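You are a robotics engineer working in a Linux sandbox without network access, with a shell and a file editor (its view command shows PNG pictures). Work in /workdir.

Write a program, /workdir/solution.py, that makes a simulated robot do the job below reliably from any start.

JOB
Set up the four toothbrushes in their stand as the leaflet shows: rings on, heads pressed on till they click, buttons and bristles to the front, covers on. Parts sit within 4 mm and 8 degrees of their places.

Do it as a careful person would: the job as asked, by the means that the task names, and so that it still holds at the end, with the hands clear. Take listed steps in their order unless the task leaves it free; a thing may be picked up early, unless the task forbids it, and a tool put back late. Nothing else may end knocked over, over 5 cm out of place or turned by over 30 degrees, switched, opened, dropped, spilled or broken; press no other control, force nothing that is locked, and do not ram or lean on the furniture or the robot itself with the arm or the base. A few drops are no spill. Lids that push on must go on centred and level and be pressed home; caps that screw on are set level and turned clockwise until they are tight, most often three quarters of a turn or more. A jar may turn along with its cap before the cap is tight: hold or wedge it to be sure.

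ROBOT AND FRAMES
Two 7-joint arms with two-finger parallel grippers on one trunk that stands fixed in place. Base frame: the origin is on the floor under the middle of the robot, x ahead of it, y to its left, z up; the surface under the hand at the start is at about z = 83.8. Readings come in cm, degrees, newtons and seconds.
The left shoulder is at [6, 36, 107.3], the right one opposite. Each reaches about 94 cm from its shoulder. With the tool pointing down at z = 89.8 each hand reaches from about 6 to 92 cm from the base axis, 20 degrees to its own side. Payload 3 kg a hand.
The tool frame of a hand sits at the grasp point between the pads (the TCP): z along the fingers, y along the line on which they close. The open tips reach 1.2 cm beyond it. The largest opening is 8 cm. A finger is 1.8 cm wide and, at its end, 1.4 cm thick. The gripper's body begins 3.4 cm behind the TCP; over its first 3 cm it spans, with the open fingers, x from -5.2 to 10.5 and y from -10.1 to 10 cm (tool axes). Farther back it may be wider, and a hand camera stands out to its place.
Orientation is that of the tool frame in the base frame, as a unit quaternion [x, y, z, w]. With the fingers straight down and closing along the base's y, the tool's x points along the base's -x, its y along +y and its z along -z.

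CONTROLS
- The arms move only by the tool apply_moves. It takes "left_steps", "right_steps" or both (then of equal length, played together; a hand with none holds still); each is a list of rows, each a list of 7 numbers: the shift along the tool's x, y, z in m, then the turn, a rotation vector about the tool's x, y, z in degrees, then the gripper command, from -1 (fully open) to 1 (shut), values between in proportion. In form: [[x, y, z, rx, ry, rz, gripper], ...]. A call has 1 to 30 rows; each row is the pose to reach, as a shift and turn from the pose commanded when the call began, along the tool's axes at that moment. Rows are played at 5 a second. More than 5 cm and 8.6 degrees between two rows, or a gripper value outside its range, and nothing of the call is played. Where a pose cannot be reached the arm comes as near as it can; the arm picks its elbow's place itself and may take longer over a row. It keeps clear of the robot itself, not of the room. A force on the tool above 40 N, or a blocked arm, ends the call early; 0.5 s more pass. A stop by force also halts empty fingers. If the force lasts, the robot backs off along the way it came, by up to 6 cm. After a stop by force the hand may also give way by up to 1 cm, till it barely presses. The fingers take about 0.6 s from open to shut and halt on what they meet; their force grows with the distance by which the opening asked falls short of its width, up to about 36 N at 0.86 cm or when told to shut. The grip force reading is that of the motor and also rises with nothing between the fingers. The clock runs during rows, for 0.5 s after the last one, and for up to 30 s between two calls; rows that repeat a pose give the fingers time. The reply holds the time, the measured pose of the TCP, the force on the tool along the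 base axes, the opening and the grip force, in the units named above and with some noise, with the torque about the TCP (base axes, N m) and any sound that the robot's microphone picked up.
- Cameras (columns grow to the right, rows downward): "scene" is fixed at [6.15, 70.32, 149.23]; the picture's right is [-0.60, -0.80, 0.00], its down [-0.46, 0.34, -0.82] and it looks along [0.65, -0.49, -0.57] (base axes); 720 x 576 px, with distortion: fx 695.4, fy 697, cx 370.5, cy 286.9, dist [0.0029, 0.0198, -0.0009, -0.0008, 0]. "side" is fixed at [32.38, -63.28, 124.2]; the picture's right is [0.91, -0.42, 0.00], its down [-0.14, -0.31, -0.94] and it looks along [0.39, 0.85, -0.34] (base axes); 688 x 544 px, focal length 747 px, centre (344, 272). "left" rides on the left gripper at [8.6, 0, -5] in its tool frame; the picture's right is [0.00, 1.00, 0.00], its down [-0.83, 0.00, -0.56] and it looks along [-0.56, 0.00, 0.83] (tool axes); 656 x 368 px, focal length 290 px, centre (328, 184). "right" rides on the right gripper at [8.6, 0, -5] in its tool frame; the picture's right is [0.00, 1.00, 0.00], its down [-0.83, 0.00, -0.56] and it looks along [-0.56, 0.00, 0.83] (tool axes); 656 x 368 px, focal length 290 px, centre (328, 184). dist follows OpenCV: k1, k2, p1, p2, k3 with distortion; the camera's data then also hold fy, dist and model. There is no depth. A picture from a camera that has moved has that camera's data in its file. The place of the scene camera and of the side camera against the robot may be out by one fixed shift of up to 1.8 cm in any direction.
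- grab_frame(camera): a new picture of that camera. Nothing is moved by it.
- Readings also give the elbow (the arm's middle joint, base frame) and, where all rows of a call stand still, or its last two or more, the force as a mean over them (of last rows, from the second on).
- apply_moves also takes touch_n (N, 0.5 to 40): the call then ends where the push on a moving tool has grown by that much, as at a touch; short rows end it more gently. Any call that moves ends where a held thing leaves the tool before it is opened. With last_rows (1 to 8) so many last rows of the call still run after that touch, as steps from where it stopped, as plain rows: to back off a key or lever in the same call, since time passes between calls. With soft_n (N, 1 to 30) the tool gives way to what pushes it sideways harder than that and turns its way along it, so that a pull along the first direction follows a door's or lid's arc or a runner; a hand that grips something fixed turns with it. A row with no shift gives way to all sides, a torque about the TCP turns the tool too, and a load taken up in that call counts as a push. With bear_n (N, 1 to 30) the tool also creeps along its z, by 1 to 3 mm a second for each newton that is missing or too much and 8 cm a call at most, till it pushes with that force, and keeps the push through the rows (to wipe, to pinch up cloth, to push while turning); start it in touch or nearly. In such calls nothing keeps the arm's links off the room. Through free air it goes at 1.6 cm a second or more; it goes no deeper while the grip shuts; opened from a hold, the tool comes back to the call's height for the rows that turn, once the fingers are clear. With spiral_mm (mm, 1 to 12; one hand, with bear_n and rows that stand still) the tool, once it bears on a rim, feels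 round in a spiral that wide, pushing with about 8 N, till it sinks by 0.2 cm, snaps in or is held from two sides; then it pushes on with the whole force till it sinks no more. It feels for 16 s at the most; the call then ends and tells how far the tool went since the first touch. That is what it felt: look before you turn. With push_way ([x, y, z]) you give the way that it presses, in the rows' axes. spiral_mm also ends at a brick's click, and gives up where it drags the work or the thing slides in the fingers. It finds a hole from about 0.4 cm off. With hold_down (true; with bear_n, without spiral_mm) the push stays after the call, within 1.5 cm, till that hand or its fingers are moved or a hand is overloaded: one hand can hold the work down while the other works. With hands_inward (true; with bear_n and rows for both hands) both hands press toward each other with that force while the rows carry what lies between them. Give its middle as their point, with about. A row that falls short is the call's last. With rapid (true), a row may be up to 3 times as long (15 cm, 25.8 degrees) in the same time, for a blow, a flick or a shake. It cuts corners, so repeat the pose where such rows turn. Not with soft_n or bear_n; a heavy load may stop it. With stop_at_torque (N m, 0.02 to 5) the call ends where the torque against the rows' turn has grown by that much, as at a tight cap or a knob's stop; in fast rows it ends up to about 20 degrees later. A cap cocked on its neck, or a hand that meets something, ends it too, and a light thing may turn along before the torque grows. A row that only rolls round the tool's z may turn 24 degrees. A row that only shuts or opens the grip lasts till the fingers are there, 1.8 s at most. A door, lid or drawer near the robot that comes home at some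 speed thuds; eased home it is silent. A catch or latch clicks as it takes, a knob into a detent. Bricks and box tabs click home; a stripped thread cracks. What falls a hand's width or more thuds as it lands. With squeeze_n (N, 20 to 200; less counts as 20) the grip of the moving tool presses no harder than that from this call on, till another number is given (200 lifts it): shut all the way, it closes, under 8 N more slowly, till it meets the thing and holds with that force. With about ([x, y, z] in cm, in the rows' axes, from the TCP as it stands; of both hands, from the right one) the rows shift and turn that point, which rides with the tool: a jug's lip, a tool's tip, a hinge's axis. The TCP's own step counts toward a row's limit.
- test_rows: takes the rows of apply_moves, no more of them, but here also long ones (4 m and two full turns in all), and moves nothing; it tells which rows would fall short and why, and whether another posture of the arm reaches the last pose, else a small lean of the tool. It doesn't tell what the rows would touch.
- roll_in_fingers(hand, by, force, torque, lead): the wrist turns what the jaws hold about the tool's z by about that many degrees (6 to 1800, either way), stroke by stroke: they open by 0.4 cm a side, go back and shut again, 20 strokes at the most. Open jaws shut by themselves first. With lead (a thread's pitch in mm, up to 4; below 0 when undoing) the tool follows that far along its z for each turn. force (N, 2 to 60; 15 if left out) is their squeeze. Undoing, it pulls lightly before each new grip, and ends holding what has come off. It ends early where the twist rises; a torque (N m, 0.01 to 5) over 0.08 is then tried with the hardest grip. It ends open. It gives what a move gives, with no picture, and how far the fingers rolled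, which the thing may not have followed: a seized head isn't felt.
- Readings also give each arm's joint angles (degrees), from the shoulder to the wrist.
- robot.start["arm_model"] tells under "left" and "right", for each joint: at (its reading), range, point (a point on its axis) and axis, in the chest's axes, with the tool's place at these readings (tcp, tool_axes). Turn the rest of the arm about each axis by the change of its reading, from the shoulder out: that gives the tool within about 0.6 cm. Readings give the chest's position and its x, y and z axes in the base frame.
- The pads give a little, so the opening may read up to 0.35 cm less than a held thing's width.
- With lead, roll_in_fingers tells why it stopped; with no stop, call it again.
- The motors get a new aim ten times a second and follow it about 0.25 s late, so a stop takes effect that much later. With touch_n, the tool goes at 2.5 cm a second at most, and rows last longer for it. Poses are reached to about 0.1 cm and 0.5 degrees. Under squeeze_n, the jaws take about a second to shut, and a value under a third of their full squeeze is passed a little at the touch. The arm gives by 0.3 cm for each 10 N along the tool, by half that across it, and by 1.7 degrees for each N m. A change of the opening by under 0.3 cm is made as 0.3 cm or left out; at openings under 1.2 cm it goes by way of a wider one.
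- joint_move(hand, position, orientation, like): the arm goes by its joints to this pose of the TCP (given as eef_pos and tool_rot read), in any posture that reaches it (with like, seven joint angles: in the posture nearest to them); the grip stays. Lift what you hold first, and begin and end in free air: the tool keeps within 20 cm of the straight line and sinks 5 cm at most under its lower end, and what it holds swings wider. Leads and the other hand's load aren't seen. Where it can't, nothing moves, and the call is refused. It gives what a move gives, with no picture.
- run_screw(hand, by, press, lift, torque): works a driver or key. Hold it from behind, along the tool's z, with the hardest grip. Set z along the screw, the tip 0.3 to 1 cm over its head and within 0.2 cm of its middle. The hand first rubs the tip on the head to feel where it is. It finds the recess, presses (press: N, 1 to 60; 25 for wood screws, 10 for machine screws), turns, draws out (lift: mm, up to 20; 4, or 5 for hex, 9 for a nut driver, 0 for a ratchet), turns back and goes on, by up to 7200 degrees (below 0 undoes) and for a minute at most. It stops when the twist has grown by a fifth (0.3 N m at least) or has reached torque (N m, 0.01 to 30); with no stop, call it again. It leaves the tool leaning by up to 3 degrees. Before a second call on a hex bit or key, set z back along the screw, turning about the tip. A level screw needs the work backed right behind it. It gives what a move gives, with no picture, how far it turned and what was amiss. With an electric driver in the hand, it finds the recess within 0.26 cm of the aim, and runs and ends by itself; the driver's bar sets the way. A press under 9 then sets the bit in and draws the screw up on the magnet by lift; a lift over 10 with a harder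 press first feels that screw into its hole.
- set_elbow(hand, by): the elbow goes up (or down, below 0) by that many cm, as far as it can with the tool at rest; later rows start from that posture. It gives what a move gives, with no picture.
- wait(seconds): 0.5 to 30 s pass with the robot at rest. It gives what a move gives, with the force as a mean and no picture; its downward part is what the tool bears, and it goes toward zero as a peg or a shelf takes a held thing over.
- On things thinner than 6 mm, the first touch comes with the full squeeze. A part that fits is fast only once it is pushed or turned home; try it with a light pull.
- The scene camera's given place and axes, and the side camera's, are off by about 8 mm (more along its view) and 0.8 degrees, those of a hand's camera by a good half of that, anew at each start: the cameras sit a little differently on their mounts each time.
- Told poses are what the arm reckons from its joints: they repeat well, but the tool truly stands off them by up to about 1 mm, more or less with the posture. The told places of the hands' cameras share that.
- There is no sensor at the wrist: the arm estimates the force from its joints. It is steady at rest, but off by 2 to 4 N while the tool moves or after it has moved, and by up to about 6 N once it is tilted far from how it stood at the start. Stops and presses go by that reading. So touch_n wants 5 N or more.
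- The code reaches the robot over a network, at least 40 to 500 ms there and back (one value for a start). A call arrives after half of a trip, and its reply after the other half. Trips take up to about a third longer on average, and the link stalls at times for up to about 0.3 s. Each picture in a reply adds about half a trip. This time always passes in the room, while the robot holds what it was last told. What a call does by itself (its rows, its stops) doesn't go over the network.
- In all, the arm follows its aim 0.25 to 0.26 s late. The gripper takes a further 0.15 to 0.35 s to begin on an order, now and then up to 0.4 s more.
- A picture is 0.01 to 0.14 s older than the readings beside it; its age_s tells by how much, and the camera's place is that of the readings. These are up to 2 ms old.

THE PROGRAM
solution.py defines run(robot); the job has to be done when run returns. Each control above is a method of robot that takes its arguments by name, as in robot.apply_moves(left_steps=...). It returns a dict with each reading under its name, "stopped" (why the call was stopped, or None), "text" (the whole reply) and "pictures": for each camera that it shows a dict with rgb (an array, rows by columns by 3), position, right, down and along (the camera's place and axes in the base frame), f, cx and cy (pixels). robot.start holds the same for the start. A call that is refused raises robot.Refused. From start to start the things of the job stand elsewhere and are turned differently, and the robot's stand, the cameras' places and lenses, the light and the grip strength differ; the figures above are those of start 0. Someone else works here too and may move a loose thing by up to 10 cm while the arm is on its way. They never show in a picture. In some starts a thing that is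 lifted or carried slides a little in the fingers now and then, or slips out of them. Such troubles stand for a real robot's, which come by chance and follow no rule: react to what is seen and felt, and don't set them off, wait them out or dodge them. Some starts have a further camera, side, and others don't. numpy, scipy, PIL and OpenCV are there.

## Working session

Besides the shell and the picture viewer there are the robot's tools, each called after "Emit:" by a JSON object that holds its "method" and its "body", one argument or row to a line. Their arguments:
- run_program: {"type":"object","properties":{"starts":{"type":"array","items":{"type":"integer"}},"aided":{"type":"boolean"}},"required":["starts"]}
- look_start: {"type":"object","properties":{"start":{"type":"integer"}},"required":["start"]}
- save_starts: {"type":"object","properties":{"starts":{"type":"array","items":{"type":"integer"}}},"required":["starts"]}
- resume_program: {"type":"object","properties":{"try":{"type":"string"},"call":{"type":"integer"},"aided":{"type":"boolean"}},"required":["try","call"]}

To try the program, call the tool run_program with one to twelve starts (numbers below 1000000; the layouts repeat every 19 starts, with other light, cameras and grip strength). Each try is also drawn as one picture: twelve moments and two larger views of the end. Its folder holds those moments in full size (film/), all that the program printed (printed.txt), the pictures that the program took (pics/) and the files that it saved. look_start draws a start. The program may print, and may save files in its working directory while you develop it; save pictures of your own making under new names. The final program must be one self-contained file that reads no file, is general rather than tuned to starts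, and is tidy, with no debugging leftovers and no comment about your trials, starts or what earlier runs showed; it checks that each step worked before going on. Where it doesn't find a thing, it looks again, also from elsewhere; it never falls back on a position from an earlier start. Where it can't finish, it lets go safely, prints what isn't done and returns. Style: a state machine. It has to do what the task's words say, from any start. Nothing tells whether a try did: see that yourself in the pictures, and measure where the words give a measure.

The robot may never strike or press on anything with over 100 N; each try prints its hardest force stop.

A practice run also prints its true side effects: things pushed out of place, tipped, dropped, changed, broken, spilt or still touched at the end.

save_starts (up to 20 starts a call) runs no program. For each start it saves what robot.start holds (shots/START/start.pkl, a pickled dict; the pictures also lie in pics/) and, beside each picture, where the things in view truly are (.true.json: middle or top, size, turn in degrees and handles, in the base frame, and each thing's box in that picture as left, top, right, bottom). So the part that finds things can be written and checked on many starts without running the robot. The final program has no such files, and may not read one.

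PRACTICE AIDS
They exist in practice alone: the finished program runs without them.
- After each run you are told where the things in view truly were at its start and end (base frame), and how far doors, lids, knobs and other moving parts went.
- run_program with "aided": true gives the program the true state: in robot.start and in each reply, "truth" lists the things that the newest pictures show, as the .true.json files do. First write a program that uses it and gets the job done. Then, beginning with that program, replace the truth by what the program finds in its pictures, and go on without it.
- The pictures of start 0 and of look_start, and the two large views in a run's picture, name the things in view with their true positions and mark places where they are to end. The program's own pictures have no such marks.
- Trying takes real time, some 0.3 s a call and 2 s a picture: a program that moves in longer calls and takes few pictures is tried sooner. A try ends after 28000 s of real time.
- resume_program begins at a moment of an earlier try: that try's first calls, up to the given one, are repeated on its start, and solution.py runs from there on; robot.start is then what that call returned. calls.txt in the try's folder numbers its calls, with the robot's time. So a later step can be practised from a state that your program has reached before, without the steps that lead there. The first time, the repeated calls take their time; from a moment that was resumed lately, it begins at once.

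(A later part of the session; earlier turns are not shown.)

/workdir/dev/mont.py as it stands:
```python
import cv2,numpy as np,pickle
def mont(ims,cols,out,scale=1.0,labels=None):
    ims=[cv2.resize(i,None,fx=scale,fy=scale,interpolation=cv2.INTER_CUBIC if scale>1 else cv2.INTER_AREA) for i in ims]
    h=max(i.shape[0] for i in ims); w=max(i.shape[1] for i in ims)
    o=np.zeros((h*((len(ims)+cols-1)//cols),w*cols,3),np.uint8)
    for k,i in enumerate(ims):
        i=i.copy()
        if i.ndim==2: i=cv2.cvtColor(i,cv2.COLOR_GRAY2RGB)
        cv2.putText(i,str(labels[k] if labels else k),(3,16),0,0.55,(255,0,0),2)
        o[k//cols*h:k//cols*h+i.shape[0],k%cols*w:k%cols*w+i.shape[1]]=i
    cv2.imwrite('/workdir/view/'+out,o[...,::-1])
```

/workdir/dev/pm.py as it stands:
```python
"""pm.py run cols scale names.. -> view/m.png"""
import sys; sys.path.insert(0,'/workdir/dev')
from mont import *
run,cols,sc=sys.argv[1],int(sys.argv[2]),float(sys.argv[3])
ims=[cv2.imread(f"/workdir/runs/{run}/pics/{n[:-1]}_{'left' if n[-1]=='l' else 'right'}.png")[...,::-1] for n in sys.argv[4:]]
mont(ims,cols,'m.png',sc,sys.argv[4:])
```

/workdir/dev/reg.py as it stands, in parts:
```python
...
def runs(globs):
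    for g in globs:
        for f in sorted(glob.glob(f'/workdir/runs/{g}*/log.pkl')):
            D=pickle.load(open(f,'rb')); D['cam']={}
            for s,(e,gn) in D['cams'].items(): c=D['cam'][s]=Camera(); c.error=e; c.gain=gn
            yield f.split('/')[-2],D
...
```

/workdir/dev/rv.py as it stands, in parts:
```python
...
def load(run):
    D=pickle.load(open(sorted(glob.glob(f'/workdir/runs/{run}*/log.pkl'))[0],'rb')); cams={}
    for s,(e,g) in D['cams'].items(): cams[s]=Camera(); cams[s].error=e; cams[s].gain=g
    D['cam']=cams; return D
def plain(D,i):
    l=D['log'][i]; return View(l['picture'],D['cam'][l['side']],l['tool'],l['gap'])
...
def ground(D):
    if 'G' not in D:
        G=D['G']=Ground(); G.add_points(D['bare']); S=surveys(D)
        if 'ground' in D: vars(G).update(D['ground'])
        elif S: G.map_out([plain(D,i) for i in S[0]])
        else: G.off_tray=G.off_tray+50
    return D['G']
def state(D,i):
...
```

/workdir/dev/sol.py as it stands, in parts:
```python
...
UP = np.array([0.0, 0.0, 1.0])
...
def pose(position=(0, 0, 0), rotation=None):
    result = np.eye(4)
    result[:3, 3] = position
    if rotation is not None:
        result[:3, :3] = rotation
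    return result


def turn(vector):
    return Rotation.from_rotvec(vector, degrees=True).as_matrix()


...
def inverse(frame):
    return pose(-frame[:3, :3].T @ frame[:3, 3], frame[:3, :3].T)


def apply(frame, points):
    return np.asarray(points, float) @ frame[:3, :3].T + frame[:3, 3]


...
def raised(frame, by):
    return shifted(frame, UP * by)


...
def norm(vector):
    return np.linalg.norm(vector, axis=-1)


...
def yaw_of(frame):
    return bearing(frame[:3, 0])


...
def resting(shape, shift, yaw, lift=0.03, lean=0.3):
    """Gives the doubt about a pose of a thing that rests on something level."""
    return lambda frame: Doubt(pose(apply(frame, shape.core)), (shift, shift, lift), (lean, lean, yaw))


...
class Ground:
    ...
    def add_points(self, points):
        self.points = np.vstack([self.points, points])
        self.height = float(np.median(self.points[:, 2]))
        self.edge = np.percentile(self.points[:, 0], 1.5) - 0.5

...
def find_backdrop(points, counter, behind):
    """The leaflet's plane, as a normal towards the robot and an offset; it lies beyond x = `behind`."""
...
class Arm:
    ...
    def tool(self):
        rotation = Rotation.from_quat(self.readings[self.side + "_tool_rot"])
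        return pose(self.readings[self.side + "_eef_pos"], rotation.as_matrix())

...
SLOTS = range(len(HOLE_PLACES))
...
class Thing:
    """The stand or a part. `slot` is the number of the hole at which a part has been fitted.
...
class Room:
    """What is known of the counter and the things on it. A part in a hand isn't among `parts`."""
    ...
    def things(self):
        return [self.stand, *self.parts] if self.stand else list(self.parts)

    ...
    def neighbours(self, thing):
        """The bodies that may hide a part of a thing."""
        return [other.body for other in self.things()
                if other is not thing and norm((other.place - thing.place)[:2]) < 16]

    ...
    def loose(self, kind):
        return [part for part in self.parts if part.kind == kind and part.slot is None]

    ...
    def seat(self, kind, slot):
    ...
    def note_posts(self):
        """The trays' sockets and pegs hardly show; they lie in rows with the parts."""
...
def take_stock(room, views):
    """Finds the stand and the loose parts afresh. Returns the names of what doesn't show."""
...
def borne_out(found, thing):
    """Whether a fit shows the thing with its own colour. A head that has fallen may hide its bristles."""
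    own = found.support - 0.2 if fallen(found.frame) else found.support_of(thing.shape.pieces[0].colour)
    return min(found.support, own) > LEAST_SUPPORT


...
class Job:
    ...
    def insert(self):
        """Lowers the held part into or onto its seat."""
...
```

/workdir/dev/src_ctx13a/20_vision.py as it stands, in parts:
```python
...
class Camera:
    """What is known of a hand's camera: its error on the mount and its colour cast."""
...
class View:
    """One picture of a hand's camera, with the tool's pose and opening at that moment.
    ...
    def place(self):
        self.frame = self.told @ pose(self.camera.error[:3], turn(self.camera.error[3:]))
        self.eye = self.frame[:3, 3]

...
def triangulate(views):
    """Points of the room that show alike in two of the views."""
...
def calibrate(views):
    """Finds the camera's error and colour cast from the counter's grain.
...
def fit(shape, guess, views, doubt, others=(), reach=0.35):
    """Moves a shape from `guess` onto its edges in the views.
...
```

View /workdir/view/m.png

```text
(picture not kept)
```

```bash
cd /workdir
sed -n '/^class Camera/,/^def edge_candidates/p' src/20_vision.py; sed -n '/^def cover_/,/^def /p' src/10_shapes.py; grep -n "mouth" src/*.py; grep -n "^def \|^class " src/20_vision.py src/25_finding.py | tr '\n' ' '
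```

```text
class Camera:
    """What is known of a hand's camera: its error on the mount and its colour cast."""

    def __init__(self):
        self.error = np.zeros(6)
        self.gain = np.full(3, 1 / 290.0)


class View:
    """One picture of a hand's camera, with the tool's pose and opening at that moment.

    `load` is the shape and pose of a held part that is in the way.
    """

    def __init__(self, picture, camera, tool, gap, load=None):
        axes = np.column_stack([picture["right"], picture["down"], picture["along"]])
        self.told = pose(picture["position"], Rotation.from_matrix(axes).as_matrix())
        self.picture = picture
        self.raw = picture["rgb"]
        self.focal = picture["f"]
        self.centre = np.array([picture["cx"], picture["cy"]]) - 0.5
        self.size = np.array(self.raw.shape[1::-1])
        self.camera = camera
        self.tool = tool
        self.gap = round(gap, 1)
        self.load = load
        self.refresh()

    def refresh(self):
        self.place()
        self.rgb = (self.raw * self.camera.gain).astype(np.float32)
        self._maps = {}

    def place(self):
        self.frame = self.told @ pose(self.camera.error[:3], turn(self.camera.error[3:]))
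        self.eye = self.frame[:3, 3]

    def project(self, points):
        """Pixels and depths of points."""
        local = (np.asarray(points, float) - self.eye) @ self.frame[:3, :3]
        depth = local[..., 2]
        return local[..., :2] / np.maximum(depth, 0.01)[..., None] * self.focal + self.centre, depth

    def rays(self, pixels):
        local = np.concatenate([(pixels - self.centre) / self.focal, np.ones(pixels.shape[:-1] + (1,))], -1)
        return local @ self.frame[:3, :3].T / norm(local)[..., None]

    def on_level(self, pixels, z):
        rays = self.rays(pixels)
        return self.eye + rays * ((z - self.eye[2]) / rays[..., 2])[..., None]

    def within(self, pixels, margin=2):
        return ((pixels >= margin) & (pixels < self.size - 1 - margin)).all(-1)

    def outside(self, hulls):
        """Mask of the pixels in which none of these convex bodies shows. Each is given by its corners."""
        mask = np.ones(self.raw.shape[:2], np.uint8)
        for points in hulls:
            pixels, depth = self.project(points)
            if depth.max() > 1:
                cv2.fillConvexPoly(mask, cv2.convexHull(pixels.clip(-4000, 4000).astype(np.int32)), 0)
        return mask

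    def free(self):
        """Mask of the pixels that the fingers and their load leave free."""
        if "free" not in self._maps:
            bodies = [apply(self.tool, piece.points) for piece in gripper_shape(self.gap, 0.2).pieces[:6]]
            if self.load:
                bodies += [apply(self.load[1], piece.points * [1.25, 1.25, 1]) for piece in self.load[0].solids]
            self._maps["free"] = self.outside(bodies)
        return self._maps["free"]

    def without(self, bodies):
        """A copy in which these bodies, given as (shape, pose) pairs, count as out of sight."""
        view = copy.copy(self)
        hulls = [apply(frame, 1.2 * piece.points - 0.2 * piece.middle)
                 for shape, frame in bodies for piece in shape.solids]
        view._maps = {**self._maps, "free": self.free() & self.outside(hulls)}
        return view

    def colour_map(self, colour):
        if colour not in self._maps:
            self._maps[colour] = likeness(colour, self.rgb)
            if colour == "white":
                self._maps[colour] *= ramp(grain(self.rgb), 0.03, 0.015) * (1 - self.colour_map("tray"))
            if colour == "counter":
                self._maps[colour] *= ramp(grain(self.rgb), 0.01, 0.02)
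        return self._maps[colour]

    def look_up(self, image, points):
        """Values of `image` where the points show, and whether they are in sight."""
        pixels, depth = self.project(points)
        seen = self.within(pixels) & (depth > 2)
        column, row = np.moveaxis(np.where(seen[..., None], pixels + 0.5, 0).astype(int), -1, 0)
        return image[row, column], seen & (self.free()[row, column] > 0)

    def top_view(self, image, grid, z):
        """`image` redrawn on a level grid at height z, and where that is in sight."""
        points = np.dstack([grid, np.full(grid.shape[:2], z)])
        pixels, depth = self.project(points)
        pixels = pixels.astype(np.float32)
        seen = cv2.remap(self.free(), pixels, None, cv2.INTER_NEAREST) > 0
        seen &= self.within(pixels) & (depth > 2) & (norm(points - self.eye) < 48)
        return cv2.remap(image, pixels, None, cv2.INTER_LINEAR), seen


STATED_COUNTER_HEIGHT = 83.8
WORK_AREA = ((50.0, 98.0), (-55.0, 85.0))


@functools.cache
def level_grid(step, area=WORK_AREA):
    return np.dstack(np.meshgrid(np.arange(*area[0], step), np.arange(*area[1], step), indexing="ij"))


# --------------------------------------------------------------------------- calibration

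def triangulate(views):
    """Points of the room that show alike in two of the views."""
    sift, matcher, found = cv2.SIFT_create(2500), cv2.BFMatcher(), []
    features = [sift.detectAndCompute(cv2.cvtColor(view.raw, cv2.COLOR_RGB2GRAY), view.free()) for view in views]
    for (a, (keys_a, looks_a)), (b, (keys_b, looks_b)) in itertools.combinations(zip(views, features), 2):
        if min(len(keys_a), len(keys_b)) < 10 or not 4 < norm(a.eye - b.eye) < 32:
            continue
        pairs = [best for best, second in matcher.knnMatch(looks_a, looks_b, k=2)
                 if best.distance < 0.75 * second.distance]
        if not pairs:
            continue
        rays_a = a.rays(np.array([keys_a[pair.queryIdx].pt for pair in pairs]))
        rays_b = b.rays(np.array([keys_b[pair.trainIdx].pt for pair in pairs]))
        across = np.cross(rays_a, rays_b)
        sine = np.maximum(norm(across), 1e-6)
        along = (np.cross(b.eye - a.eye, rays_b) * across).sum(1) / sine ** 2
        miss = np.abs(across @ (b.eye - a.eye)) / sine
        good = (sine > 0.12) & (along > 8) & (along < 60) & (miss < 1.0)
        found.append(a.eye + rays_a[good] * along[good, None])
    return np.vstack(found + [np.zeros((0, 3))])


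def counter_matches(views, height, reach):
    """Patches of the counter seen in two views: rows of view, view, pixel, pixel."""
    step, half = 0.08, 14
    grid = level_grid(step)
    textures, sights = [], []
    for view in views:
        texture, seen = view.top_view(view.raw.mean(2, dtype=np.float32), grid, height)
        textures.append(cv2.GaussianBlur(texture, (0, 0), 1) - cv2.GaussianBlur(texture, (0, 0), 5))
        sights.append(cv2.erode(seen.astype(np.uint8), np.ones((2 * half + 1,) * 2)))
    rows, wide = [], half + reach
    for i, j in itertools.combinations(range(len(views)), 2):
        for a, b in np.argwhere((sights[i] & sights[j])[wide:-wide:20, wide:-wide:20]) * 20 + wide:
            patch = textures[i][a - half:a + half + 1, b - half:b + half + 1]
            if np.median(np.abs(patch)) < 1.5:
                continue
            fits = cv2.matchTemplate(textures[j][a - wide:a + wide + 1, b - wide:b + wide + 1], patch,
                                     cv2.TM_CCOEFF_NORMED)
            r, c = np.unravel_index(fits.argmax(), fits.shape)
            if fits[r, c] < 0.72 or min(r, c) == 0 or max(r, c) == 2 * reach:
                continue
            before, after = fits[[r - 1, r], [c, c - 1]], fits[[r + 1, r], [c, c + 1]]
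            bend = before + after - 2 * fits[r, c]
            if bend.max() < -0.03:
                moved = grid[a, b] + step * (np.array([r, c]) - reach + 0.5 * (before - after) / bend)
                rows.append([i, j, *views[i].project([*grid[a, b], height])[0],
                             *views[j].project([*moved, height])[0]])
    return np.array(rows).reshape(-1, 6)


def calibrate(views):
    """Finds the camera's error and colour cast from the counter's grain.

    Returns points on the counter, or None if the views have too little of it in common.
    """
    camera = views[0].camera
    heights = triangulate(views)[:, 2]
    heights = heights[np.abs(heights - views[0].eye[2] + 30) < 20]
    if len(heights) < 20:
        return None
    crowd = np.abs(heights[:, None] - heights) < 1.0
    state = np.append(camera.error, np.median(heights[crowd[crowd.sum(1).argmax()]]))

    def landings(state):
        camera.error = state[:6]
        first, second = np.zeros((2, len(rows), 3))
        for index, view in enumerate(views):
            view.place()
            first[rows[:, 0] == index] = view.on_level(rows[rows[:, 0] == index, 2:4], state[6])
            second[rows[:, 1] == index] = view.on_level(rows[rows[:, 1] == index, 4:6], state[6])
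        return first, second

    def misfit(free, fixed):
        first, second = landings(np.append(free, fixed))
        return np.concatenate([(first - second)[:, :2].ravel(), 0.02 * free[:6]])

    for reach, scale in ((24, 0.1), (8, 0.04), (3, 0.03)):
        rows = counter_matches(views, state[6], reach)
        if len(rows) < 60:
            return None
        state = least_squares(misfit, state, loss="cauchy", f_scale=scale, args=([],)).x
        landings(state)
    if abs(state[6] - STATED_COUNTER_HEIGHT) < 0.4:
        state[6] = STATED_COUNTER_HEIGHT
        state[:6] = least_squares(misfit, state[:6], loss="cauchy", f_scale=0.03, args=(state[6:],)).x
    first, second = landings(state)
    good = norm(first - second) < 0.08
    if good.sum() < 60:
        return None
    colours = []
    for index, view in enumerate(views):
        column, row = rows[good & (rows[:, 0] == index), 2:4].astype(int).T
        colours.append(cv2.blur(view.raw, (7, 7))[row, column].astype(float))
    colours = np.vstack(colours)
    cast = np.median(colours / colours.mean(1, keepdims=True), axis=0)
    camera.gain = 0.5 / (cast * np.median(colours.mean(1)))
    for view in views:
        view.refresh()
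    return first[good]


# --------------------------------------------------------------------------- fitting shapes to pictures

def first_hits(view, pixels, bodies):
    """For each pixel the body and the piece that it shows (-1 for none), and the distance."""
    rays = view.rays(pixels)
    body_hit, piece_hit = np.full((2, len(rays)), -1)
    distance = np.full(len(rays), np.inf)
    for number, (shape, frame) in enumerate(bodies):
        eye, local = apply(inverse(frame), view.eye), rays @ frame[:3, :3]
        for index, piece in enumerate(shape.pieces):
            entry = piece.entry(eye, local) if piece.distance(eye) > 0 else distance
            nearer = entry < distance
            body_hit[nearer], piece_hit[nearer], distance[nearer] = number, index, entry[nearer]
    return body_hit, piece_hit, distance


def outline(view, shape, frame, others, spacing=2.5):
    """The shape's visible edges: points in its frame, pixels, outward normals, colour on each side."""
    found = []
    for index, piece in enumerate(shape.pieces):
        pixels, depth = view.project(apply(frame, piece.points))
        if depth.min() < 2:
            continue
        corners = cv2.convexHull(pixels.astype(np.float32), returnPoints=False)[:, 0]
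        sides = pixels[np.roll(corners, -1)] - pixels[corners]
        lengths = np.maximum(norm(sides), 1e-6)
        ends = np.cumsum(lengths)
        marks = np.arange(spacing / 2, ends[-1], max(spacing, ends[-1] / 200))
        side = np.searchsorted(ends, marks)
        share = (1 - (ends[side] - marks) / lengths[side])[:, None]
        points = piece.points[corners[side]] * (1 - share) + piece.points[np.roll(corners, -1)[side]] * share
        normals = sides[side][:, ::-1] * [1, -1] / lengths[side, None]
        normals *= np.sign(((pixels[corners[side]] - pixels.mean(0)) * normals).sum(1))[:, None]
        found.append(np.column_stack([points, normals, np.full(len(side), index)]))
    found = np.vstack(found + [np.zeros((0, 6))])
    pixels, _ = view.project(apply(frame, found[:, :3]))
    inside = view.within(pixels, 4)
    found, pixels = found[inside], pixels[inside]
    points, normals, owner = found[:, :3], found[:, 3:5], found[:, 5].astype(int)
    bodies = [(shape, frame), (gripper_shape(view.gap, 0.12), view.tool), *others]
    body, piece, distance = first_hits(view, np.vstack([pixels - 1.2 * normals, pixels + 1.5 * normals]), bodies)
    colours = np.array([piece.colour for piece in shape.pieces] + [""])
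    shown = np.where(body == 0, colours[np.where(body == 0, piece, -1)], "")
    count = len(points)
    hidden = (body[count:] > 0) & (distance[count:] < norm(apply(frame, points) - view.eye) - 0.3)
    keep = (shown[:count] == colours[owner]) & (shown[count:] != colours[owner]) & ~hidden
    return points[keep], pixels[keep], normals[keep], colours[owner][keep], shown[count:][keep]


def edge_candidates(view, pixels, normals, inner, outer, reach):
def cover_shape(colour):
    return Shape([
        Piece(colour, np.vstack([
            rounded_square(1.11, 0.42, 0), rounded_square(1.14, 0.44, 0.2),
            rounded_square(1.14, 0.44, COVER_HEIGHT - 0.18), rounded_square(1.09, 0.38, COVER_HEIGHT - 0.05),
            rounded_square(0.96, 0.22, COVER_HEIGHT)])),
        Piece("mouth", np.vstack([rounded_square(0.95, 0.25, z) for z in (-0.01, 0.01)]), skin=True)])


def stand_shape(colour):
src/10_shapes.py:93:        groups = {colour: np.vstack(rows) for colour, rows in groups.items() if colour not in ("steel", "mouth")}
src/10_shapes.py:153:        Piece("mouth", np.vstack([rounded_square(0.95, 0.25, z) for z in (-0.01, 0.01)]), skin=True)])
src/10_shapes.py:159:        mouth = lathe((STAND_HEIGHT, 1.43), (STAND_HEIGHT + 0.01, 1.43)) + [0, y, 0]
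src/10_shapes.py:160:        pieces.append(Piece("hole", mouth, skin=True))
src/20_vision.py:338:        elif colour == "mouth":
src/20_vision.py:364:        self.support = self.support_of(*set(colours) - {"opening", "mouth"})
src/45_stock.py:113:        found.score = (found.borne_out - np.where(found.colours == "mouth", 0.45, 0.6)).sum()
src/20_vision.py:14:def likeness(colour, rgb): src/20_vision.py:41:def blueness(rgb): src/20_vision.py:45:def grain(rgb): src/20_vision.py:51:class Camera: src/20_vision.py:59:class View: src/20_vision.py:162:def level_grid(step, area=WORK_AREA): src/20_vision.py:168:def triangulate(views): src/20_vision.py:190:def counter_matches(views, height, reach): src/20_vision.py:219:def calibrate(views): src/20_vision.py:272:def first_hits(view, pixels, bodies): src/20_vision.py:286:def outline(view, shape, frame, others, spacing=2.5): src/20_vision.py:319:def edge_candidates(view, pixels, normals, inner, outer, reach): src/20_vision.py:356:class Fit: src/20_vision.py:372:class Doubt: src/20_vision.py:380:def fit(shape, guess, views, doubt, others=(), reach=0.35): src/25_finding.py:5:def agreement(shape, frames, views): src/25_finding.py:26:def search(shape, guess, views, doubt): src/25_finding.py:41:def views_of(point, views, most=4): src/25_finding.py:47:def resting(shape, shift, yaw, lift=0.03, lean=0.3): src/25_finding.py:52:def lying(shape, shift, swing): src/25_finding.py:57:def locate(shape, guesses, views, others, doubt_at): src/25_finding.py:79:def level_mean(views, images, z): src/25_finding.py:85:def peaks(votes, count, least, spacing): src/25_finding.py:94:def blurred(image, width): src/25_finding.py:98:def displaced(image, by): src/25_finding.py:102:def surroundings(image, radius): src/25_finding.py:107:def colour_votes(views, colour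, heights, width): src/25_finding.py:113:def round_kernel(width): src/25_finding.py:117:def distances(mask): src/25_finding.py:122:def cell_of(points): src/25_finding.py:128:class Ground: src/25_finding.py:174:def read_labels(frame, views): src/25_finding.py:188:def label_match(shown): src/25_finding.py:192:def find_stand(views, counter, guesses, others): src/25_finding.py:213:def find_backdrop(points, counter, behind): src/25_finding.py:241:def turned_round(shape, frame, yaws): src/25_finding.py:247:def standing_places(kind, colour, count, views, ground, stand): src/25_finding.py:261:def lies_in(shape, frame, bodies, margin): src/25_finding.py:267:def laid(shape, height, point, direction, ground, others): src/25_finding.py:283:def lying_handle_guesses(shape, views, ground, others): src/25_finding.py:297:def lying_head_guesses(shape, views, ground, others): src/25_finding.py:308:def find_standing(kind, colour, count, views, ground, others, stand=None): src/25_finding.py:319:def find_lying(kind, colour, count, views, ground, others): src/25_finding.py:330:def distinct(fits, count, least, shape, others): 
```

```bash
cd /workdir && python3 - <<'E'
import sys; sys.path.insert(0,'/workdir/dev')
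from mont import *
P='/workdir/runs/050_start133/pics/'
c=[('312_right',324,175),('317_left',326,140),('321_left',328,222),('324_left',332,220),('330_right',326,195),('268_right',322,175)]
mont([cv2.imread(P+n+'.png')[y-48:y+48,x-48:x+48,::-1] for n,x,y in c],6,'m.png',2.6,[n for n,_,_ in c])
E
```

```text
(no output)
```

View /workdir/view/m.png

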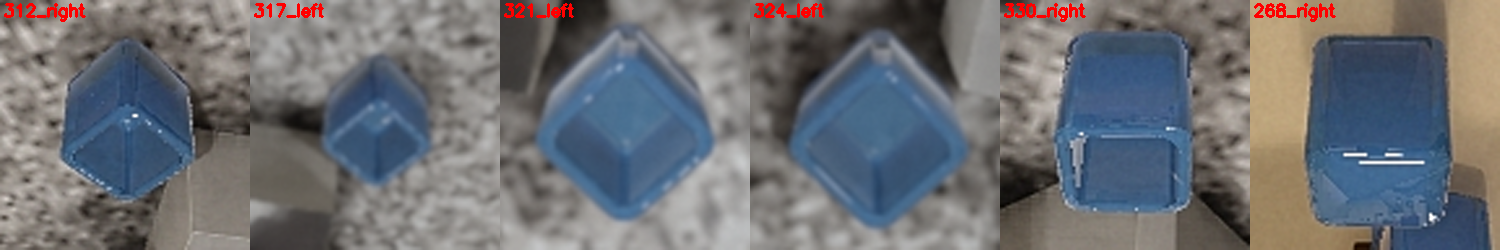

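```bash
cd /workdir && sed -n '1,50p;319,425p' src/20_vision.py; cat > dev/ua.py <<'E'
"""an unaided run's pictures, calibrated offline: U(run).view('321l')"""
import sys; sys.path.insert(0,'/workdir/dev')
from rv import *
import json, os
MOUNT=pose((8.6,0,-5),Rotation.from_matrix(np.column_stack([(0,1,0),(-.829,0,-.559),(-.559,0,.829)])).as_matrix())
class U:
    def __init__(s,run):
        s.run=run; s.cam={'l':Camera(),'r':Camera()}; s.names=sorted(f[:3]+f[4] for f in os.listdir(f'/workdir/runs/{run}/pics') if f.endswith(('left.png','right.png')) and f[:3]!='000')
        p=f'/workdir/runs/{run}/cal.pkl'; s.room=Room()
        if os.path.exists(p): C,G,T=pickle.load(open(p,'rb'))
        else:
            V=[s.view(n) for n in s.names[:12]]
            for c in s.cam.values(): s.room.ground.add_points(calibrate([v for v in V if v.camera is c]))
            take_stock(s.room,V); g=s.room.ground; g.backdrop=find_backdrop(triangulate(V),g.height,max(t.place[0] for t in s.room.things()))
            C,G,T={k:(c.error,c.gain) for k,c in s.cam.items()},dict(vars(g)),[(t.kind,t.colour,t.frame,t.slot) for t in s.room.things()]
            pickle.dump((C,G,T),open(p,'wb'))
        for k,(e,g) in C.items(): s.cam[k].error,s.cam[k].gain=e,g
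        s.room=R=Room(); vars(R.ground).update(G); R.stand=Thing(*T[0]); R.parts=[Thing(*t) for t in T[1:]]; R.note_posts()
    def fit_all(s,*kinds):
        R=s.room
        for kind in kinds:
            for sl in SLOTS:
                p=next(p for p in R.loose(kind) if p.colour==R.colours[kind][sl]); p.frame=R.seat(kind,sl); p.slot=sl
    def view(s,n,gap=8):
        P=f"/workdir/runs/{s.run}/pics/{n[:-1]}_{'left' if n[-1]=='l' else 'right'}"; pic=json.load(open(P+'.json')); pic['rgb']=cv2.imread(P+'.png')[:,:,::-1].copy()
        v=View(pic,s.cam[n[-1]],np.eye(4),gap); v.tool=v.told@inverse(MOUNT); return v
E
cat > dev/a133.py <<'E'
from ua import *
u=U('050_start133'); R=u.room; u.fit_all('handle','ring','head')
V=[u.view(n) for n in '281l 284l 286l 288l 290l 292l 295r 297r 300r 302r 304r 306r'.split()]
print(take_stock(R,V),[(p.frame[:3,3].round(1),round(yaw_of(p.frame)),p.in_doubt) for p in R.loose('cover')])
cover=next(p for p in R.loose('cover') if p.in_doubt); views=[u.view(n) for n in '312r 317l 321l 324l'.split()]
pickle.dump(cover.frame,open('/tmp/c133.pkl','wb'))
shape, middle = cover.shape, pose(cover.shape.middle); floor = apply(cover.frame, shape.corners)[:, 2].min()
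for rotation in (np.eye(3), turn((180, 0, 0)), *(turn(UP * yaw) @ turn((0, 90, 0)) for yaw in range(0, 360, 90))):
    guess = cover.frame @ middle @ pose(rotation=rotation) @ inverse(middle)
    guess = raised(guess, floor - apply(guess, shape.corners)[:, 2].min())
    f = fit(shape, guess, views, resting(shape, 0.3, 8, 0.1, 1)(guess), R.neighbours(cover)); m=f.colours=='mouth'
    print(f.frame[:3,2].round(1),'score %.1f'%(f.borne_out - np.where(m, 0.45, 0.6)).sum(),'body',(~m).sum(),f.borne_out[~m].mean().round(2),'mouth',m.sum(),f.borne_out[m].mean().round(2) if m.any() else '')
E
cd dev; export OMP_NUM_THREADS=1; timeout 400 python3 a133.py
```

```text
# --------------------------------------------------------------------------- pictures

# colour: middle hue, hue tolerance, least saturation
HUES = {
    "teal": (174, 24, 0.30), "purple": (277, 24, 0.35), "pink": (334, 16, 0.22),
    "red": (0, 15, 0.48), "orange": (22, 12, 0.52), "yellow": (56, 10, 0.42),
    "green": (122, 28, 0.32), "blue": (213, 20, 0.25), "bristle": (213, 20, 0.45),
    "tray": (40, 9, 0.18),
}


def likeness(colour, rgb):
    """0 to 1: how well balanced pixels (the counter is grey at 0.5) match a colour."""
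    hsv = cv2.cvtColor(np.ascontiguousarray(rgb, np.float32).reshape(-1, 1, 3), cv2.COLOR_RGB2HSV)
    hue, saturation, value = np.moveaxis(hsv.reshape(rgb.shape), -1, 0)
    if colour in HUES:
        middle, tolerance, least = HUES[colour]
        if colour == "orange":
            middle = middle + 8 * ramp(value, 0.35, 0.55) * ramp(saturation, 0.35, 0.65)
        if colour in RING_COLOURS:  # glare makes their tops pale
            least = least * (1 - 0.45 * ramp(value, 0.52, 0.64))
        if colour == "yellow":
            tolerance = tolerance + 10 * ramp(saturation, 0.62, 0.78)
        return (ramp(np.abs(wrap(hue - middle)) / tolerance, 1.0, 0.6)
                * ramp(saturation, 0.8 * least, 1.15 * least) * ramp(value, 0.05, 0.12))
    if colour == "black":
        return ramp(value, 0.26, 0.16)
    if colour == "button":
        return ramp(saturation, 0.34, 0.22) * ramp(value, 0.2, 0.32)
    if colour == "white":
        return ramp(saturation, 0.40, 0.22) * ramp(value, 0.12, 0.25)
    if colour == "counter":
        return ramp(saturation, 0.2, 0.1)
    if colour == "steel":
        return ramp(saturation, 0.5, 0.3)
    return np.ones_like(value)


def blueness(rgb):
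    return (rgb[..., 2] - rgb[..., 0]) / (rgb[..., 2] + rgb[..., 0] + 0.05)


def grain(rgb):
    """How speckled a picture is round each pixel: about 0.045 on the counter, 0.01 on smooth things and edges."""
    light = cv2.GaussianBlur(rgb.mean(2), (0, 0), 0.5)
    return np.sqrt(np.abs(cv2.cornerMinEigenVal(light, 3))) / (light + 0.05)


def edge_candidates(view, pixels, normals, inner, outer, reach):
    """The three likeliest edges along each normal: offsets in pixels, and weights."""
    steps = np.arange(-reach - 3, reach + 4)
    tangents = normals[:, ::-1] * [-1, 1]
    line = pixels[:, None] + steps[None, :, None] * normals[:, None]
    profile = np.mean([cv2.remap(view.rgb, (line + k * tangents[:, None]).astype(np.float32), None,
                                 cv2.INTER_LINEAR, borderMode=cv2.BORDER_REPLICATE) for k in (-1, 0, 1)], axis=0)
    change = profile[:, 2:] - profile[:, :-2]
    light = change.mean(2)
    slope = np.sqrt(light ** 2 + ((change - light[..., None]) ** 2).sum(2))
    left, middle, right = slope[:, 1:-3], slope[:, 2:-2], slope[:, 3:-1]
    within, beyond = profile[:, 1:-5], profile[:, 5:-1]
    weight = np.where((middle >= left) & (middle > right), middle / (middle + 0.08), 0.0)
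    for colour, around in set(zip(inner, outer)):
        mine = (inner == colour) & (outer == around)
        if colour == "hole":
            gate = ramp(beyond[mine].mean(2) - within[mine].mean(2), 0.0, 0.08)
        elif colour == "opening":
            gate = likeness(around, beyond[mine]) * ramp(beyond[mine].max(2) - within[mine].max(2), -0.05, 0.1)
        elif colour == "mouth":
            gate = ramp(middle[mine] / (within[mine].mean(2) + beyond[mine].mean(2) + 0.05), 0.04, 0.1)
        elif colour == "blue":
            gate = (ramp(blueness(within[mine]) - blueness(beyond[mine]), 0.02, 0.12)
                    * ramp(blueness(within[mine]), -0.12, 0.0) * ramp(blueness(beyond[mine]), 0.22, 0.1))
        else:
            gate = likeness(colour, within[mine])
            if colour in HUES or colour == "black":
                gate = gate * (1 - 0.9 * likeness(colour, beyond[mine]))
            elif around in HUES:
                gate = gate * likeness(around, beyond[mine])
        weight[mine] *= gate
    offset = steps[3:-3] + 0.5 * (left - right) / np.minimum(left + right - 2 * middle, -1e-6)
    best = np.argsort(-weight, axis=1)[:, :3]
    weight = np.take_along_axis(weight, best, 1)
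    return np.where(weight > 0, np.take_along_axis(offset, best, 1), 0.0), weight


class Fit:
    """A fitted pose. `support` is the share of its edges that the pictures bear out."""

    def __init__(self, frame, borne_out, colours):
        self.frame = frame
        self.borne_out = borne_out
        self.colours = colours
        self.count = len(borne_out)
        self.support = self.support_of(*set(colours) - {"opening", "mouth"})
        self.score = 0.0

    def support_of(self, *colours):
        mine = np.isin(self.colours, colours)
        return float(self.borne_out[mine].mean()) if mine.sum() >= 8 else 0.0


class Doubt:
    """How far off a pose may be: shifts along and turns about the axes of the frame `about`."""

    def __init__(self, about, shifts, turns):
        self.about = about
        self.sizes = np.array([*shifts, *turns], float)


def fit(shape, guess, views, doubt, others=(), reach=0.35):
    """Moves a shape from `guess` onto its edges in the views.

    `others` are (shape, pose) pairs that may hide it. `reach` is how far edges are sought at first.
    """
    firmness = np.diag(1 / np.append(doubt.sizes, 0.3) ** 2)
    state = np.zeros(7)

    def frame_at(state):
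        return doubt.about @ pose(state[:3], turn(state[3:6])) @ inverse(doubt.about) @ guess

    for share in (1.0, 0.5, 0.25, 0.0):
        frame, lines = frame_at(state), []
        for view in views:
            hiding = [*others, view.load] if view.load else others
            points, pixels, normals, inner, outer = outline(view, shape, frame, hiding)
            if not len(points):
                continue
            spots = apply(frame, points)
            depth = view.project(spots)[1]
            width = int(np.clip(share * reach * view.focal / np.median(depth), 2, 30))
            across = np.column_stack([normals, -((pixels - view.centre) * normals).sum(1) / view.focal])
            by_shift = across @ view.frame[:3, :3].T @ doubt.about[:3, :3] * (view.focal / depth)[:, None]
            by_turn = np.radians(np.cross(apply(inverse(doubt.about), spots) - state[:3], by_shift))
            lines.append((np.column_stack([by_shift, by_turn, np.ones(len(points))]), inner,
                          np.full(len(points), width), *edge_candidates(view, pixels, normals, inner, outer, width)))
        if not lines:
            return Fit(guess, np.zeros(0), np.zeros(0, str))
        slopes, colours, widths, offsets, weights = (np.concatenate(column) for column in zip(*lines))
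        origin = np.append(state[:6], 0.0)
        for narrowing in (0.8, 0.55, 0.4, 0.3, 0.3):
            blur = np.maximum(narrowing * widths, 0.6)[:, None]
            miss = offsets - (slopes @ (state - origin))[:, None]
            pull = weights * np.exp(-0.5 * (miss / blur) ** 2)
            total = pull.sum(1)
            trust = total / (total + 0.15)
            target = (pull * offsets).sum(1) / np.maximum(total, 1e-9) + slopes @ origin
            information = slopes.T @ (slopes * trust[:, None]) + firmness
            state = np.linalg.solve(information, slopes.T @ (trust * target))
    borne_out = ((np.abs(miss) < 1.0) & (weights > 0.15)).any(1)
    return Fit(frame_at(state), borne_out, colours)
[] [(array([ 65.1, -14. ,  84.6]), 74, False), (array([66.3, -5.5, 84.6]), 90, False), (array([66.4,  1.1, 84.6]), 89, False), (array([66.3,  9.1, 83.8]), 23, True)]
[-0. -0.  1.] score 21.2 body 303 0.67 mouth 0 
[-0. -0. -1.] score -3.5 body 303 0.53 mouth 217 0.53
[0.9 0.4 0. ] score -41.6 body 280 0.42 mouth 79 0.54
[-0.4  0.9 -0. ] score -49.3 body 284 0.39 mouth 71 0.58
[-0.9 -0.4 -0. ] score -62.2 body 288 0.41 mouth 72 0.33
[ 0.4 -0.9  0.1] score -47.9 body 277 0.41 mouth 75 0.52
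```

```bash
cd /workdir; grep -H "sight_cover" runs/*/dev.txt | cut -c6-170; python3 - <<'E'
import json,os,numpy as np
for run in ('030_start103','044_start121','048_start125','050_start133'):
    N=sorted(f[:-5] for f in os.listdir(f'runs/{run}/pics') if f.endswith(('left.json','right.json')) and f[:3]!='000')
    J=[json.load(open(f'runs/{run}/pics/{n}.json')) for n in N]
    out=[]
    for i in range(len(N)-2):
        # consecutive views that aim at one low point
        def aim(j):
            R=np.column_stack([j['right'],j['down'],j['along']]); z=R@[0,-.559,.829]; x=R@[0,-.829,-.559]
            t=np.array(j['position'])-8.6*x+5*z; return (t+z*(85.2-t[2])/z[2])[:2], t[2]
        A=[aim(j) for j in J[i:i+3]]
        if max(np.linalg.norm(a[0]-A[0][0]) for a in A)<1.0 and min(a[1] for a in A)>89 and int(N[i][:3])>250: out.append(N[i][:5].replace('_','')+str(A[0][0].round()))
    print(run,out)
E
```

```text
027_start21/dev.txt:    sight_cover #85 3 views [ 76.53 -13.53  85.74] axis [ 0.02  1.   -0.01] err [-0.04  0.02  0.02] 30 lean 90.8/90
027_start21/dev.txt:    sight_cover #102 3 views [ 76.88 -18.84  84.58] axis [-0.  0.  1.] err [-0.02 -0.03  0.03] -0 lean 0.3/0
027_start21/dev.txt:    sight_cover #119 3 views [77.09 -6.42 85.72] axis [-0.38  0.92 -0.01] err [ 0.02  0.03 -0.  ] -26 lean 90.8/90
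027_start21/dev.txt:    sight_cover #136 3 views [76.62 -5.99 84.59] axis [-0.01 -0.01  1.  ] err [ 0.01 -0.    0.04] 1 lean 0.6/0
029_start43/dev.txt:    sight_cover #201 4 views [64.12  5.81 84.93] axis [-0.57 -0.82  0.  ] err [ 0.1  -0.02  0.03] 22 lean 90.0/90
029_start48/dev.txt:    sight_cover #186 4 views [69.56  3.89 83.79] axis [ 0.02 -0.01  1.  ] err [-0.01 -0.02  0.04] 0 lean 1.3/0
031_start38/dev.txt:    sight_cover #177 3 views [62.07 35.86 84.9 ] axis [ 0.06 -1.   -0.03] err [-0.06  0.02 -0.03] -12 lean 91.5/90
031_start41/dev.txt:    sight_cover #203 4 views [65.92 -7.66 84.55] axis [0. 0. 1.] err [0.02 0.04 0.  ] 0 lean 0.2/0
031_start41/dev.txt:    sight_cover #233 4 views [65.91 -7.64 84.57] axis [0.01 0.   1.  ] err [0.02 0.06 0.02] -0 lean 0.5/0
032_start45/dev.txt:    sight_cover #65 4 views [57.35 -1.83 83.78] axis [-0.01  0.    1.  ] err [-0.06  0.07  0.03] 2 lean 0.5/0
032_start45/dev.txt:    sight_cover #83 4 views [ 68.9  -15.78  84.59] axis [0.02 0.   1.  ] err [-0.08  0.13  0.04] 2 lean 1.1/0
042_start33/dev.txt:    sight_cover #15 4 views [74.69 -6.5  84.59] axis [-0.02 -0.02  1.  ] err [-0.04 -0.02  0.04] -1 lean 1.6/0
042_start33/dev.txt:    sight_cover #19 4 views [74.58  0.07 84.59] axis [-0.  0.  1.] err [-0.03 -0.03  0.04] -2 lean 0.3/0
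042_start33/dev.txt:    sight_cover #22 3 views [ 74.72 -13.09  84.57] axis [ 0.   -0.01  1.  ] err [0.03 0.   0.02] -1 lean 0.3/0
042_start34/dev.txt:    sight_cover #14 3 views [ 75.12 -25.87  84.6 ] axis [-0.  0.  1.] err [0.01 0.03 0.05] -0 lean 0.2/0
042_start34/dev.txt:    sight_cover #17 3 views [ 73.06 -12.83  84.6 ] axis [-0.  0.  1.] err [-0.05  0.07  0.05] 0 lean 0.1/0
042_start34/dev.txt:    sight_cover #20 3 views [ 74.08 -19.35  84.6 ] axis [-0. -0.  1.] err [-0.03  0.05  0.05] 0 lean 0.2/0
030_start103 ['300r[ 74. -14.]', '302r[ 74. -15.]']
044_start121 ['329r[ 64. -17.]', '331r[ 64. -17.]']
048_start125 []
050_start133 ['312r[66.  9.]', '317l[66.  9.]', '338r[66. 19.]', '348r[66. 19.]', '412r[70. 24.]', '422r[70. 25.]', '425r[70. 25.]', '436r[70. 24.]', '516l[72. 27.]', '526l[73. 27.]', '530l[72. 28.]', '541l[72. 28.]', '604l[76. 25.]', '615l[76. 25.]', '618l[76. 26.]', '630l[76. 25.]', '737r[66. -3.]', '739r[65. -3.]', '818l[78. 17.]', '828l[78. 18.]', '831l[79. 18.]', '841l[78. 18.]']
```

```bash
cd /workdir && cat > dev/cov.py <<'E'
"""collects examine sets -> dev/covers.pkl: (name, cover frame guess, views, neighbours)"""
from ua import *
from reg import runs
S=[]
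def pack(v): return (dict(v.picture),v.camera.error,v.camera.gain,v.tool,v.gap)
for name,D in runs(['027_start21','029_start43','029_start48','031_start38','031_start41','032_start45','042_start3']):
    ends=[int(l.split('#')[1].split()[0]) for l in open(f'/workdir/runs/{name}/dev.txt') if 'sight_cover' in l]
    cnt=[int(l.split('#')[1].split()[1]) for l in open(f'/workdir/runs/{name}/dev.txt') if 'sight_cover' in l]
    for e,c in zip(ends,cnt):
        R,a,v=state(D,e); V=[plain(D,i) for i in range(e-c+1,e+1)]
        aim=v.tool[:3,3]+v.tool[:3,2]*(85.3-v.tool[2,3])/v.tool[2,2]
        p=min(R.loose('cover'),key=lambda p:norm(p.place-aim)); t=min((t for t in D['log'][e]['truth'] if 'cover' in t['name']),key=lambda t:norm(p.place-t['centre']))
        S.append((f'{name}:{e}',p.frame,[pack(v) for v in V],[(o.kind,o.colour,o.frame) for o in R.things() if o is not p and norm((o.place-p.place)[:2])<16],t['tilt']))
def unaided(run,survey,close,tilt):
    u=U(run); R=u.room; u.fit_all('handle','ring','head'); N=u.names; i=N.index(close[0])
    V=[u.view(n) for n in survey]; take_stock(R,V); W=[u.view(n) for n in close]; v=W[0]
    aim=v.tool[:3,3]+v.tool[:3,2]*(85.3-v.tool[2,3])/v.tool[2,2]; p=min(R.loose('cover'),key=lambda p:norm(p.place-aim)); print(run,close,aim,p.place,flush=True)
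    S.append((f'{run}:{close[0]}',p.frame,[pack(v) for v in W],[(o.kind,o.colour,o.frame) for o in R.things() if o is not p and norm((o.place-p.place)[:2])<16],tilt))
def before(run,n,skip=1):
    N=U(run).names; i=N.index(n); return N[i-12-skip:i-skip]
unaided('050_start133',before('050_start133','310r',0),'312r 317l 321l 324l'.split(),180)
unaided('050_start133',before('050_start133','734r',0),'737r 739r 741r'.split(),None)
for run,n in (('030_start103','300r'),('044_start121','329r')):
    N=U(run).names; i=N.index(n); print(N[i-15:i+6]); unaided(run,N[i-13:i-1],N[i:i+4],None)
pickle.dump(S,open('/workdir/dev/covers.pkl','wb')); print(len(S))
E
cd dev; export OMP_NUM_THREADS=1; timeout 570 python3 cov.py; sed -n 1,60p drop1.py | head -50
```

```text
050_start133 ['312r', '317l', '321l', '324l'] [66.206  9.201 85.3  ] [66.253  9.134 85.066]
050_start133 ['737r', '739r', '741r'] [65.574 -2.534 85.3  ] [65.442 -2.696 85.8  ]
['253r', '257r', '268l', '271l', '273l', '275l', '277l', '279l', '283r', '285r', '288r', '290r', '292r', '294r', '297r', '300r', '302r', '306r', '309r', '314l', '321l']
030_start103 ['300r', '302r', '306r', '309r'] [ 73.712 -14.483  85.3  ] [ 73.806 -14.631  85.793]
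['281r', '287l', '292l', '294l', '296l', '298l', '300l', '304l', '308r', '310r', '312r', '314r', '316r', '318r', '326r', '329r', '331r', '336r', '338r', '343l', '352l']
044_start121 ['329r', '331r', '336r', '338r'] [ 64.205 -16.928  85.3  ] [ 64.234 -17.004  85.781]
21
# dev: drop covers/heads/rings on purpose and photograph them
def _run(robot):
    job = Job(robot); _T["job"] = job; job.survey(); room = job.room
    rng = np.random.default_rng(int(abs(room.stand.frame[1, 3]) * 100)); spots = []
    for kind, n in (("cover", 4), ("head", 2)):
        for part in sorted(room.loose(kind), key=lambda p: -p.frame[1, 3])[:n]:
            try:
                P = Planner(room, job.arms, [])
                cands = [p for _, p in P.free_spots(part, room.stand.frame[:3, 3] + [-6, -10, 0], 40) if all(norm(p - s) > 7 for s in spots) and p[0] > room.ground.edge + 4]
                for pt in cands:
                    m = P.direct(part, part.frame, upright(pt + UP * rng.uniform(7, 19), rng.uniform(150, 210)))
                    if m: break
                spots.append(pt); m.relay = True; job.move = m
                job.approach(); job.grasp(); job.carry(); a = m.arm; a.load = None; a.aim_opening(3.5)
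                d = heading(rng.uniform(0, 360)) * 0.6; tw = rng.normal(size=3); tw *= 5 / norm(tw)
                a.play([pose(a.tool[:3, 3] + d * k, turn(tw * k) @ a.tool[:3, :3]) for k in range(1, 5)])
                a.follow([raised(a.tool, 2)])
            except Setback as e:
                _say("skip", e)
    job.move = None; views = []; _T["state"] = "survey"
    for vp in VIEWPOINTS:
        for arm in job.arms:
            views += job.look_from(arm, [tool_pose((x, y, room.ground.height + SAFE_HEIGHT), az, p) for x, y, az, p in vp[arm.side]])
    T = {}
    for l in _LOG[-len(views):]:
        for t in l["truth"]: T[t["name"] + str(np.round(t["centre"]))] = t
    _T["state"] = "close"; arm = job.arms[1]
    for t in T.values():
        _say("TRUE", t["name"], t["centre"], t["yaw"], t["tilt"])
    for t in T.values():
        if "cover" in t["name"] and t["centre"][2] > 80:
            list(job.look_from(arm, [tool_pose(np.array(t["centre"]) + UP * h, az, p) for az, p, h in ((0, 10, 8), (60, 15, 8), (-70, 0, 8), (20, -30, 8))]))
```

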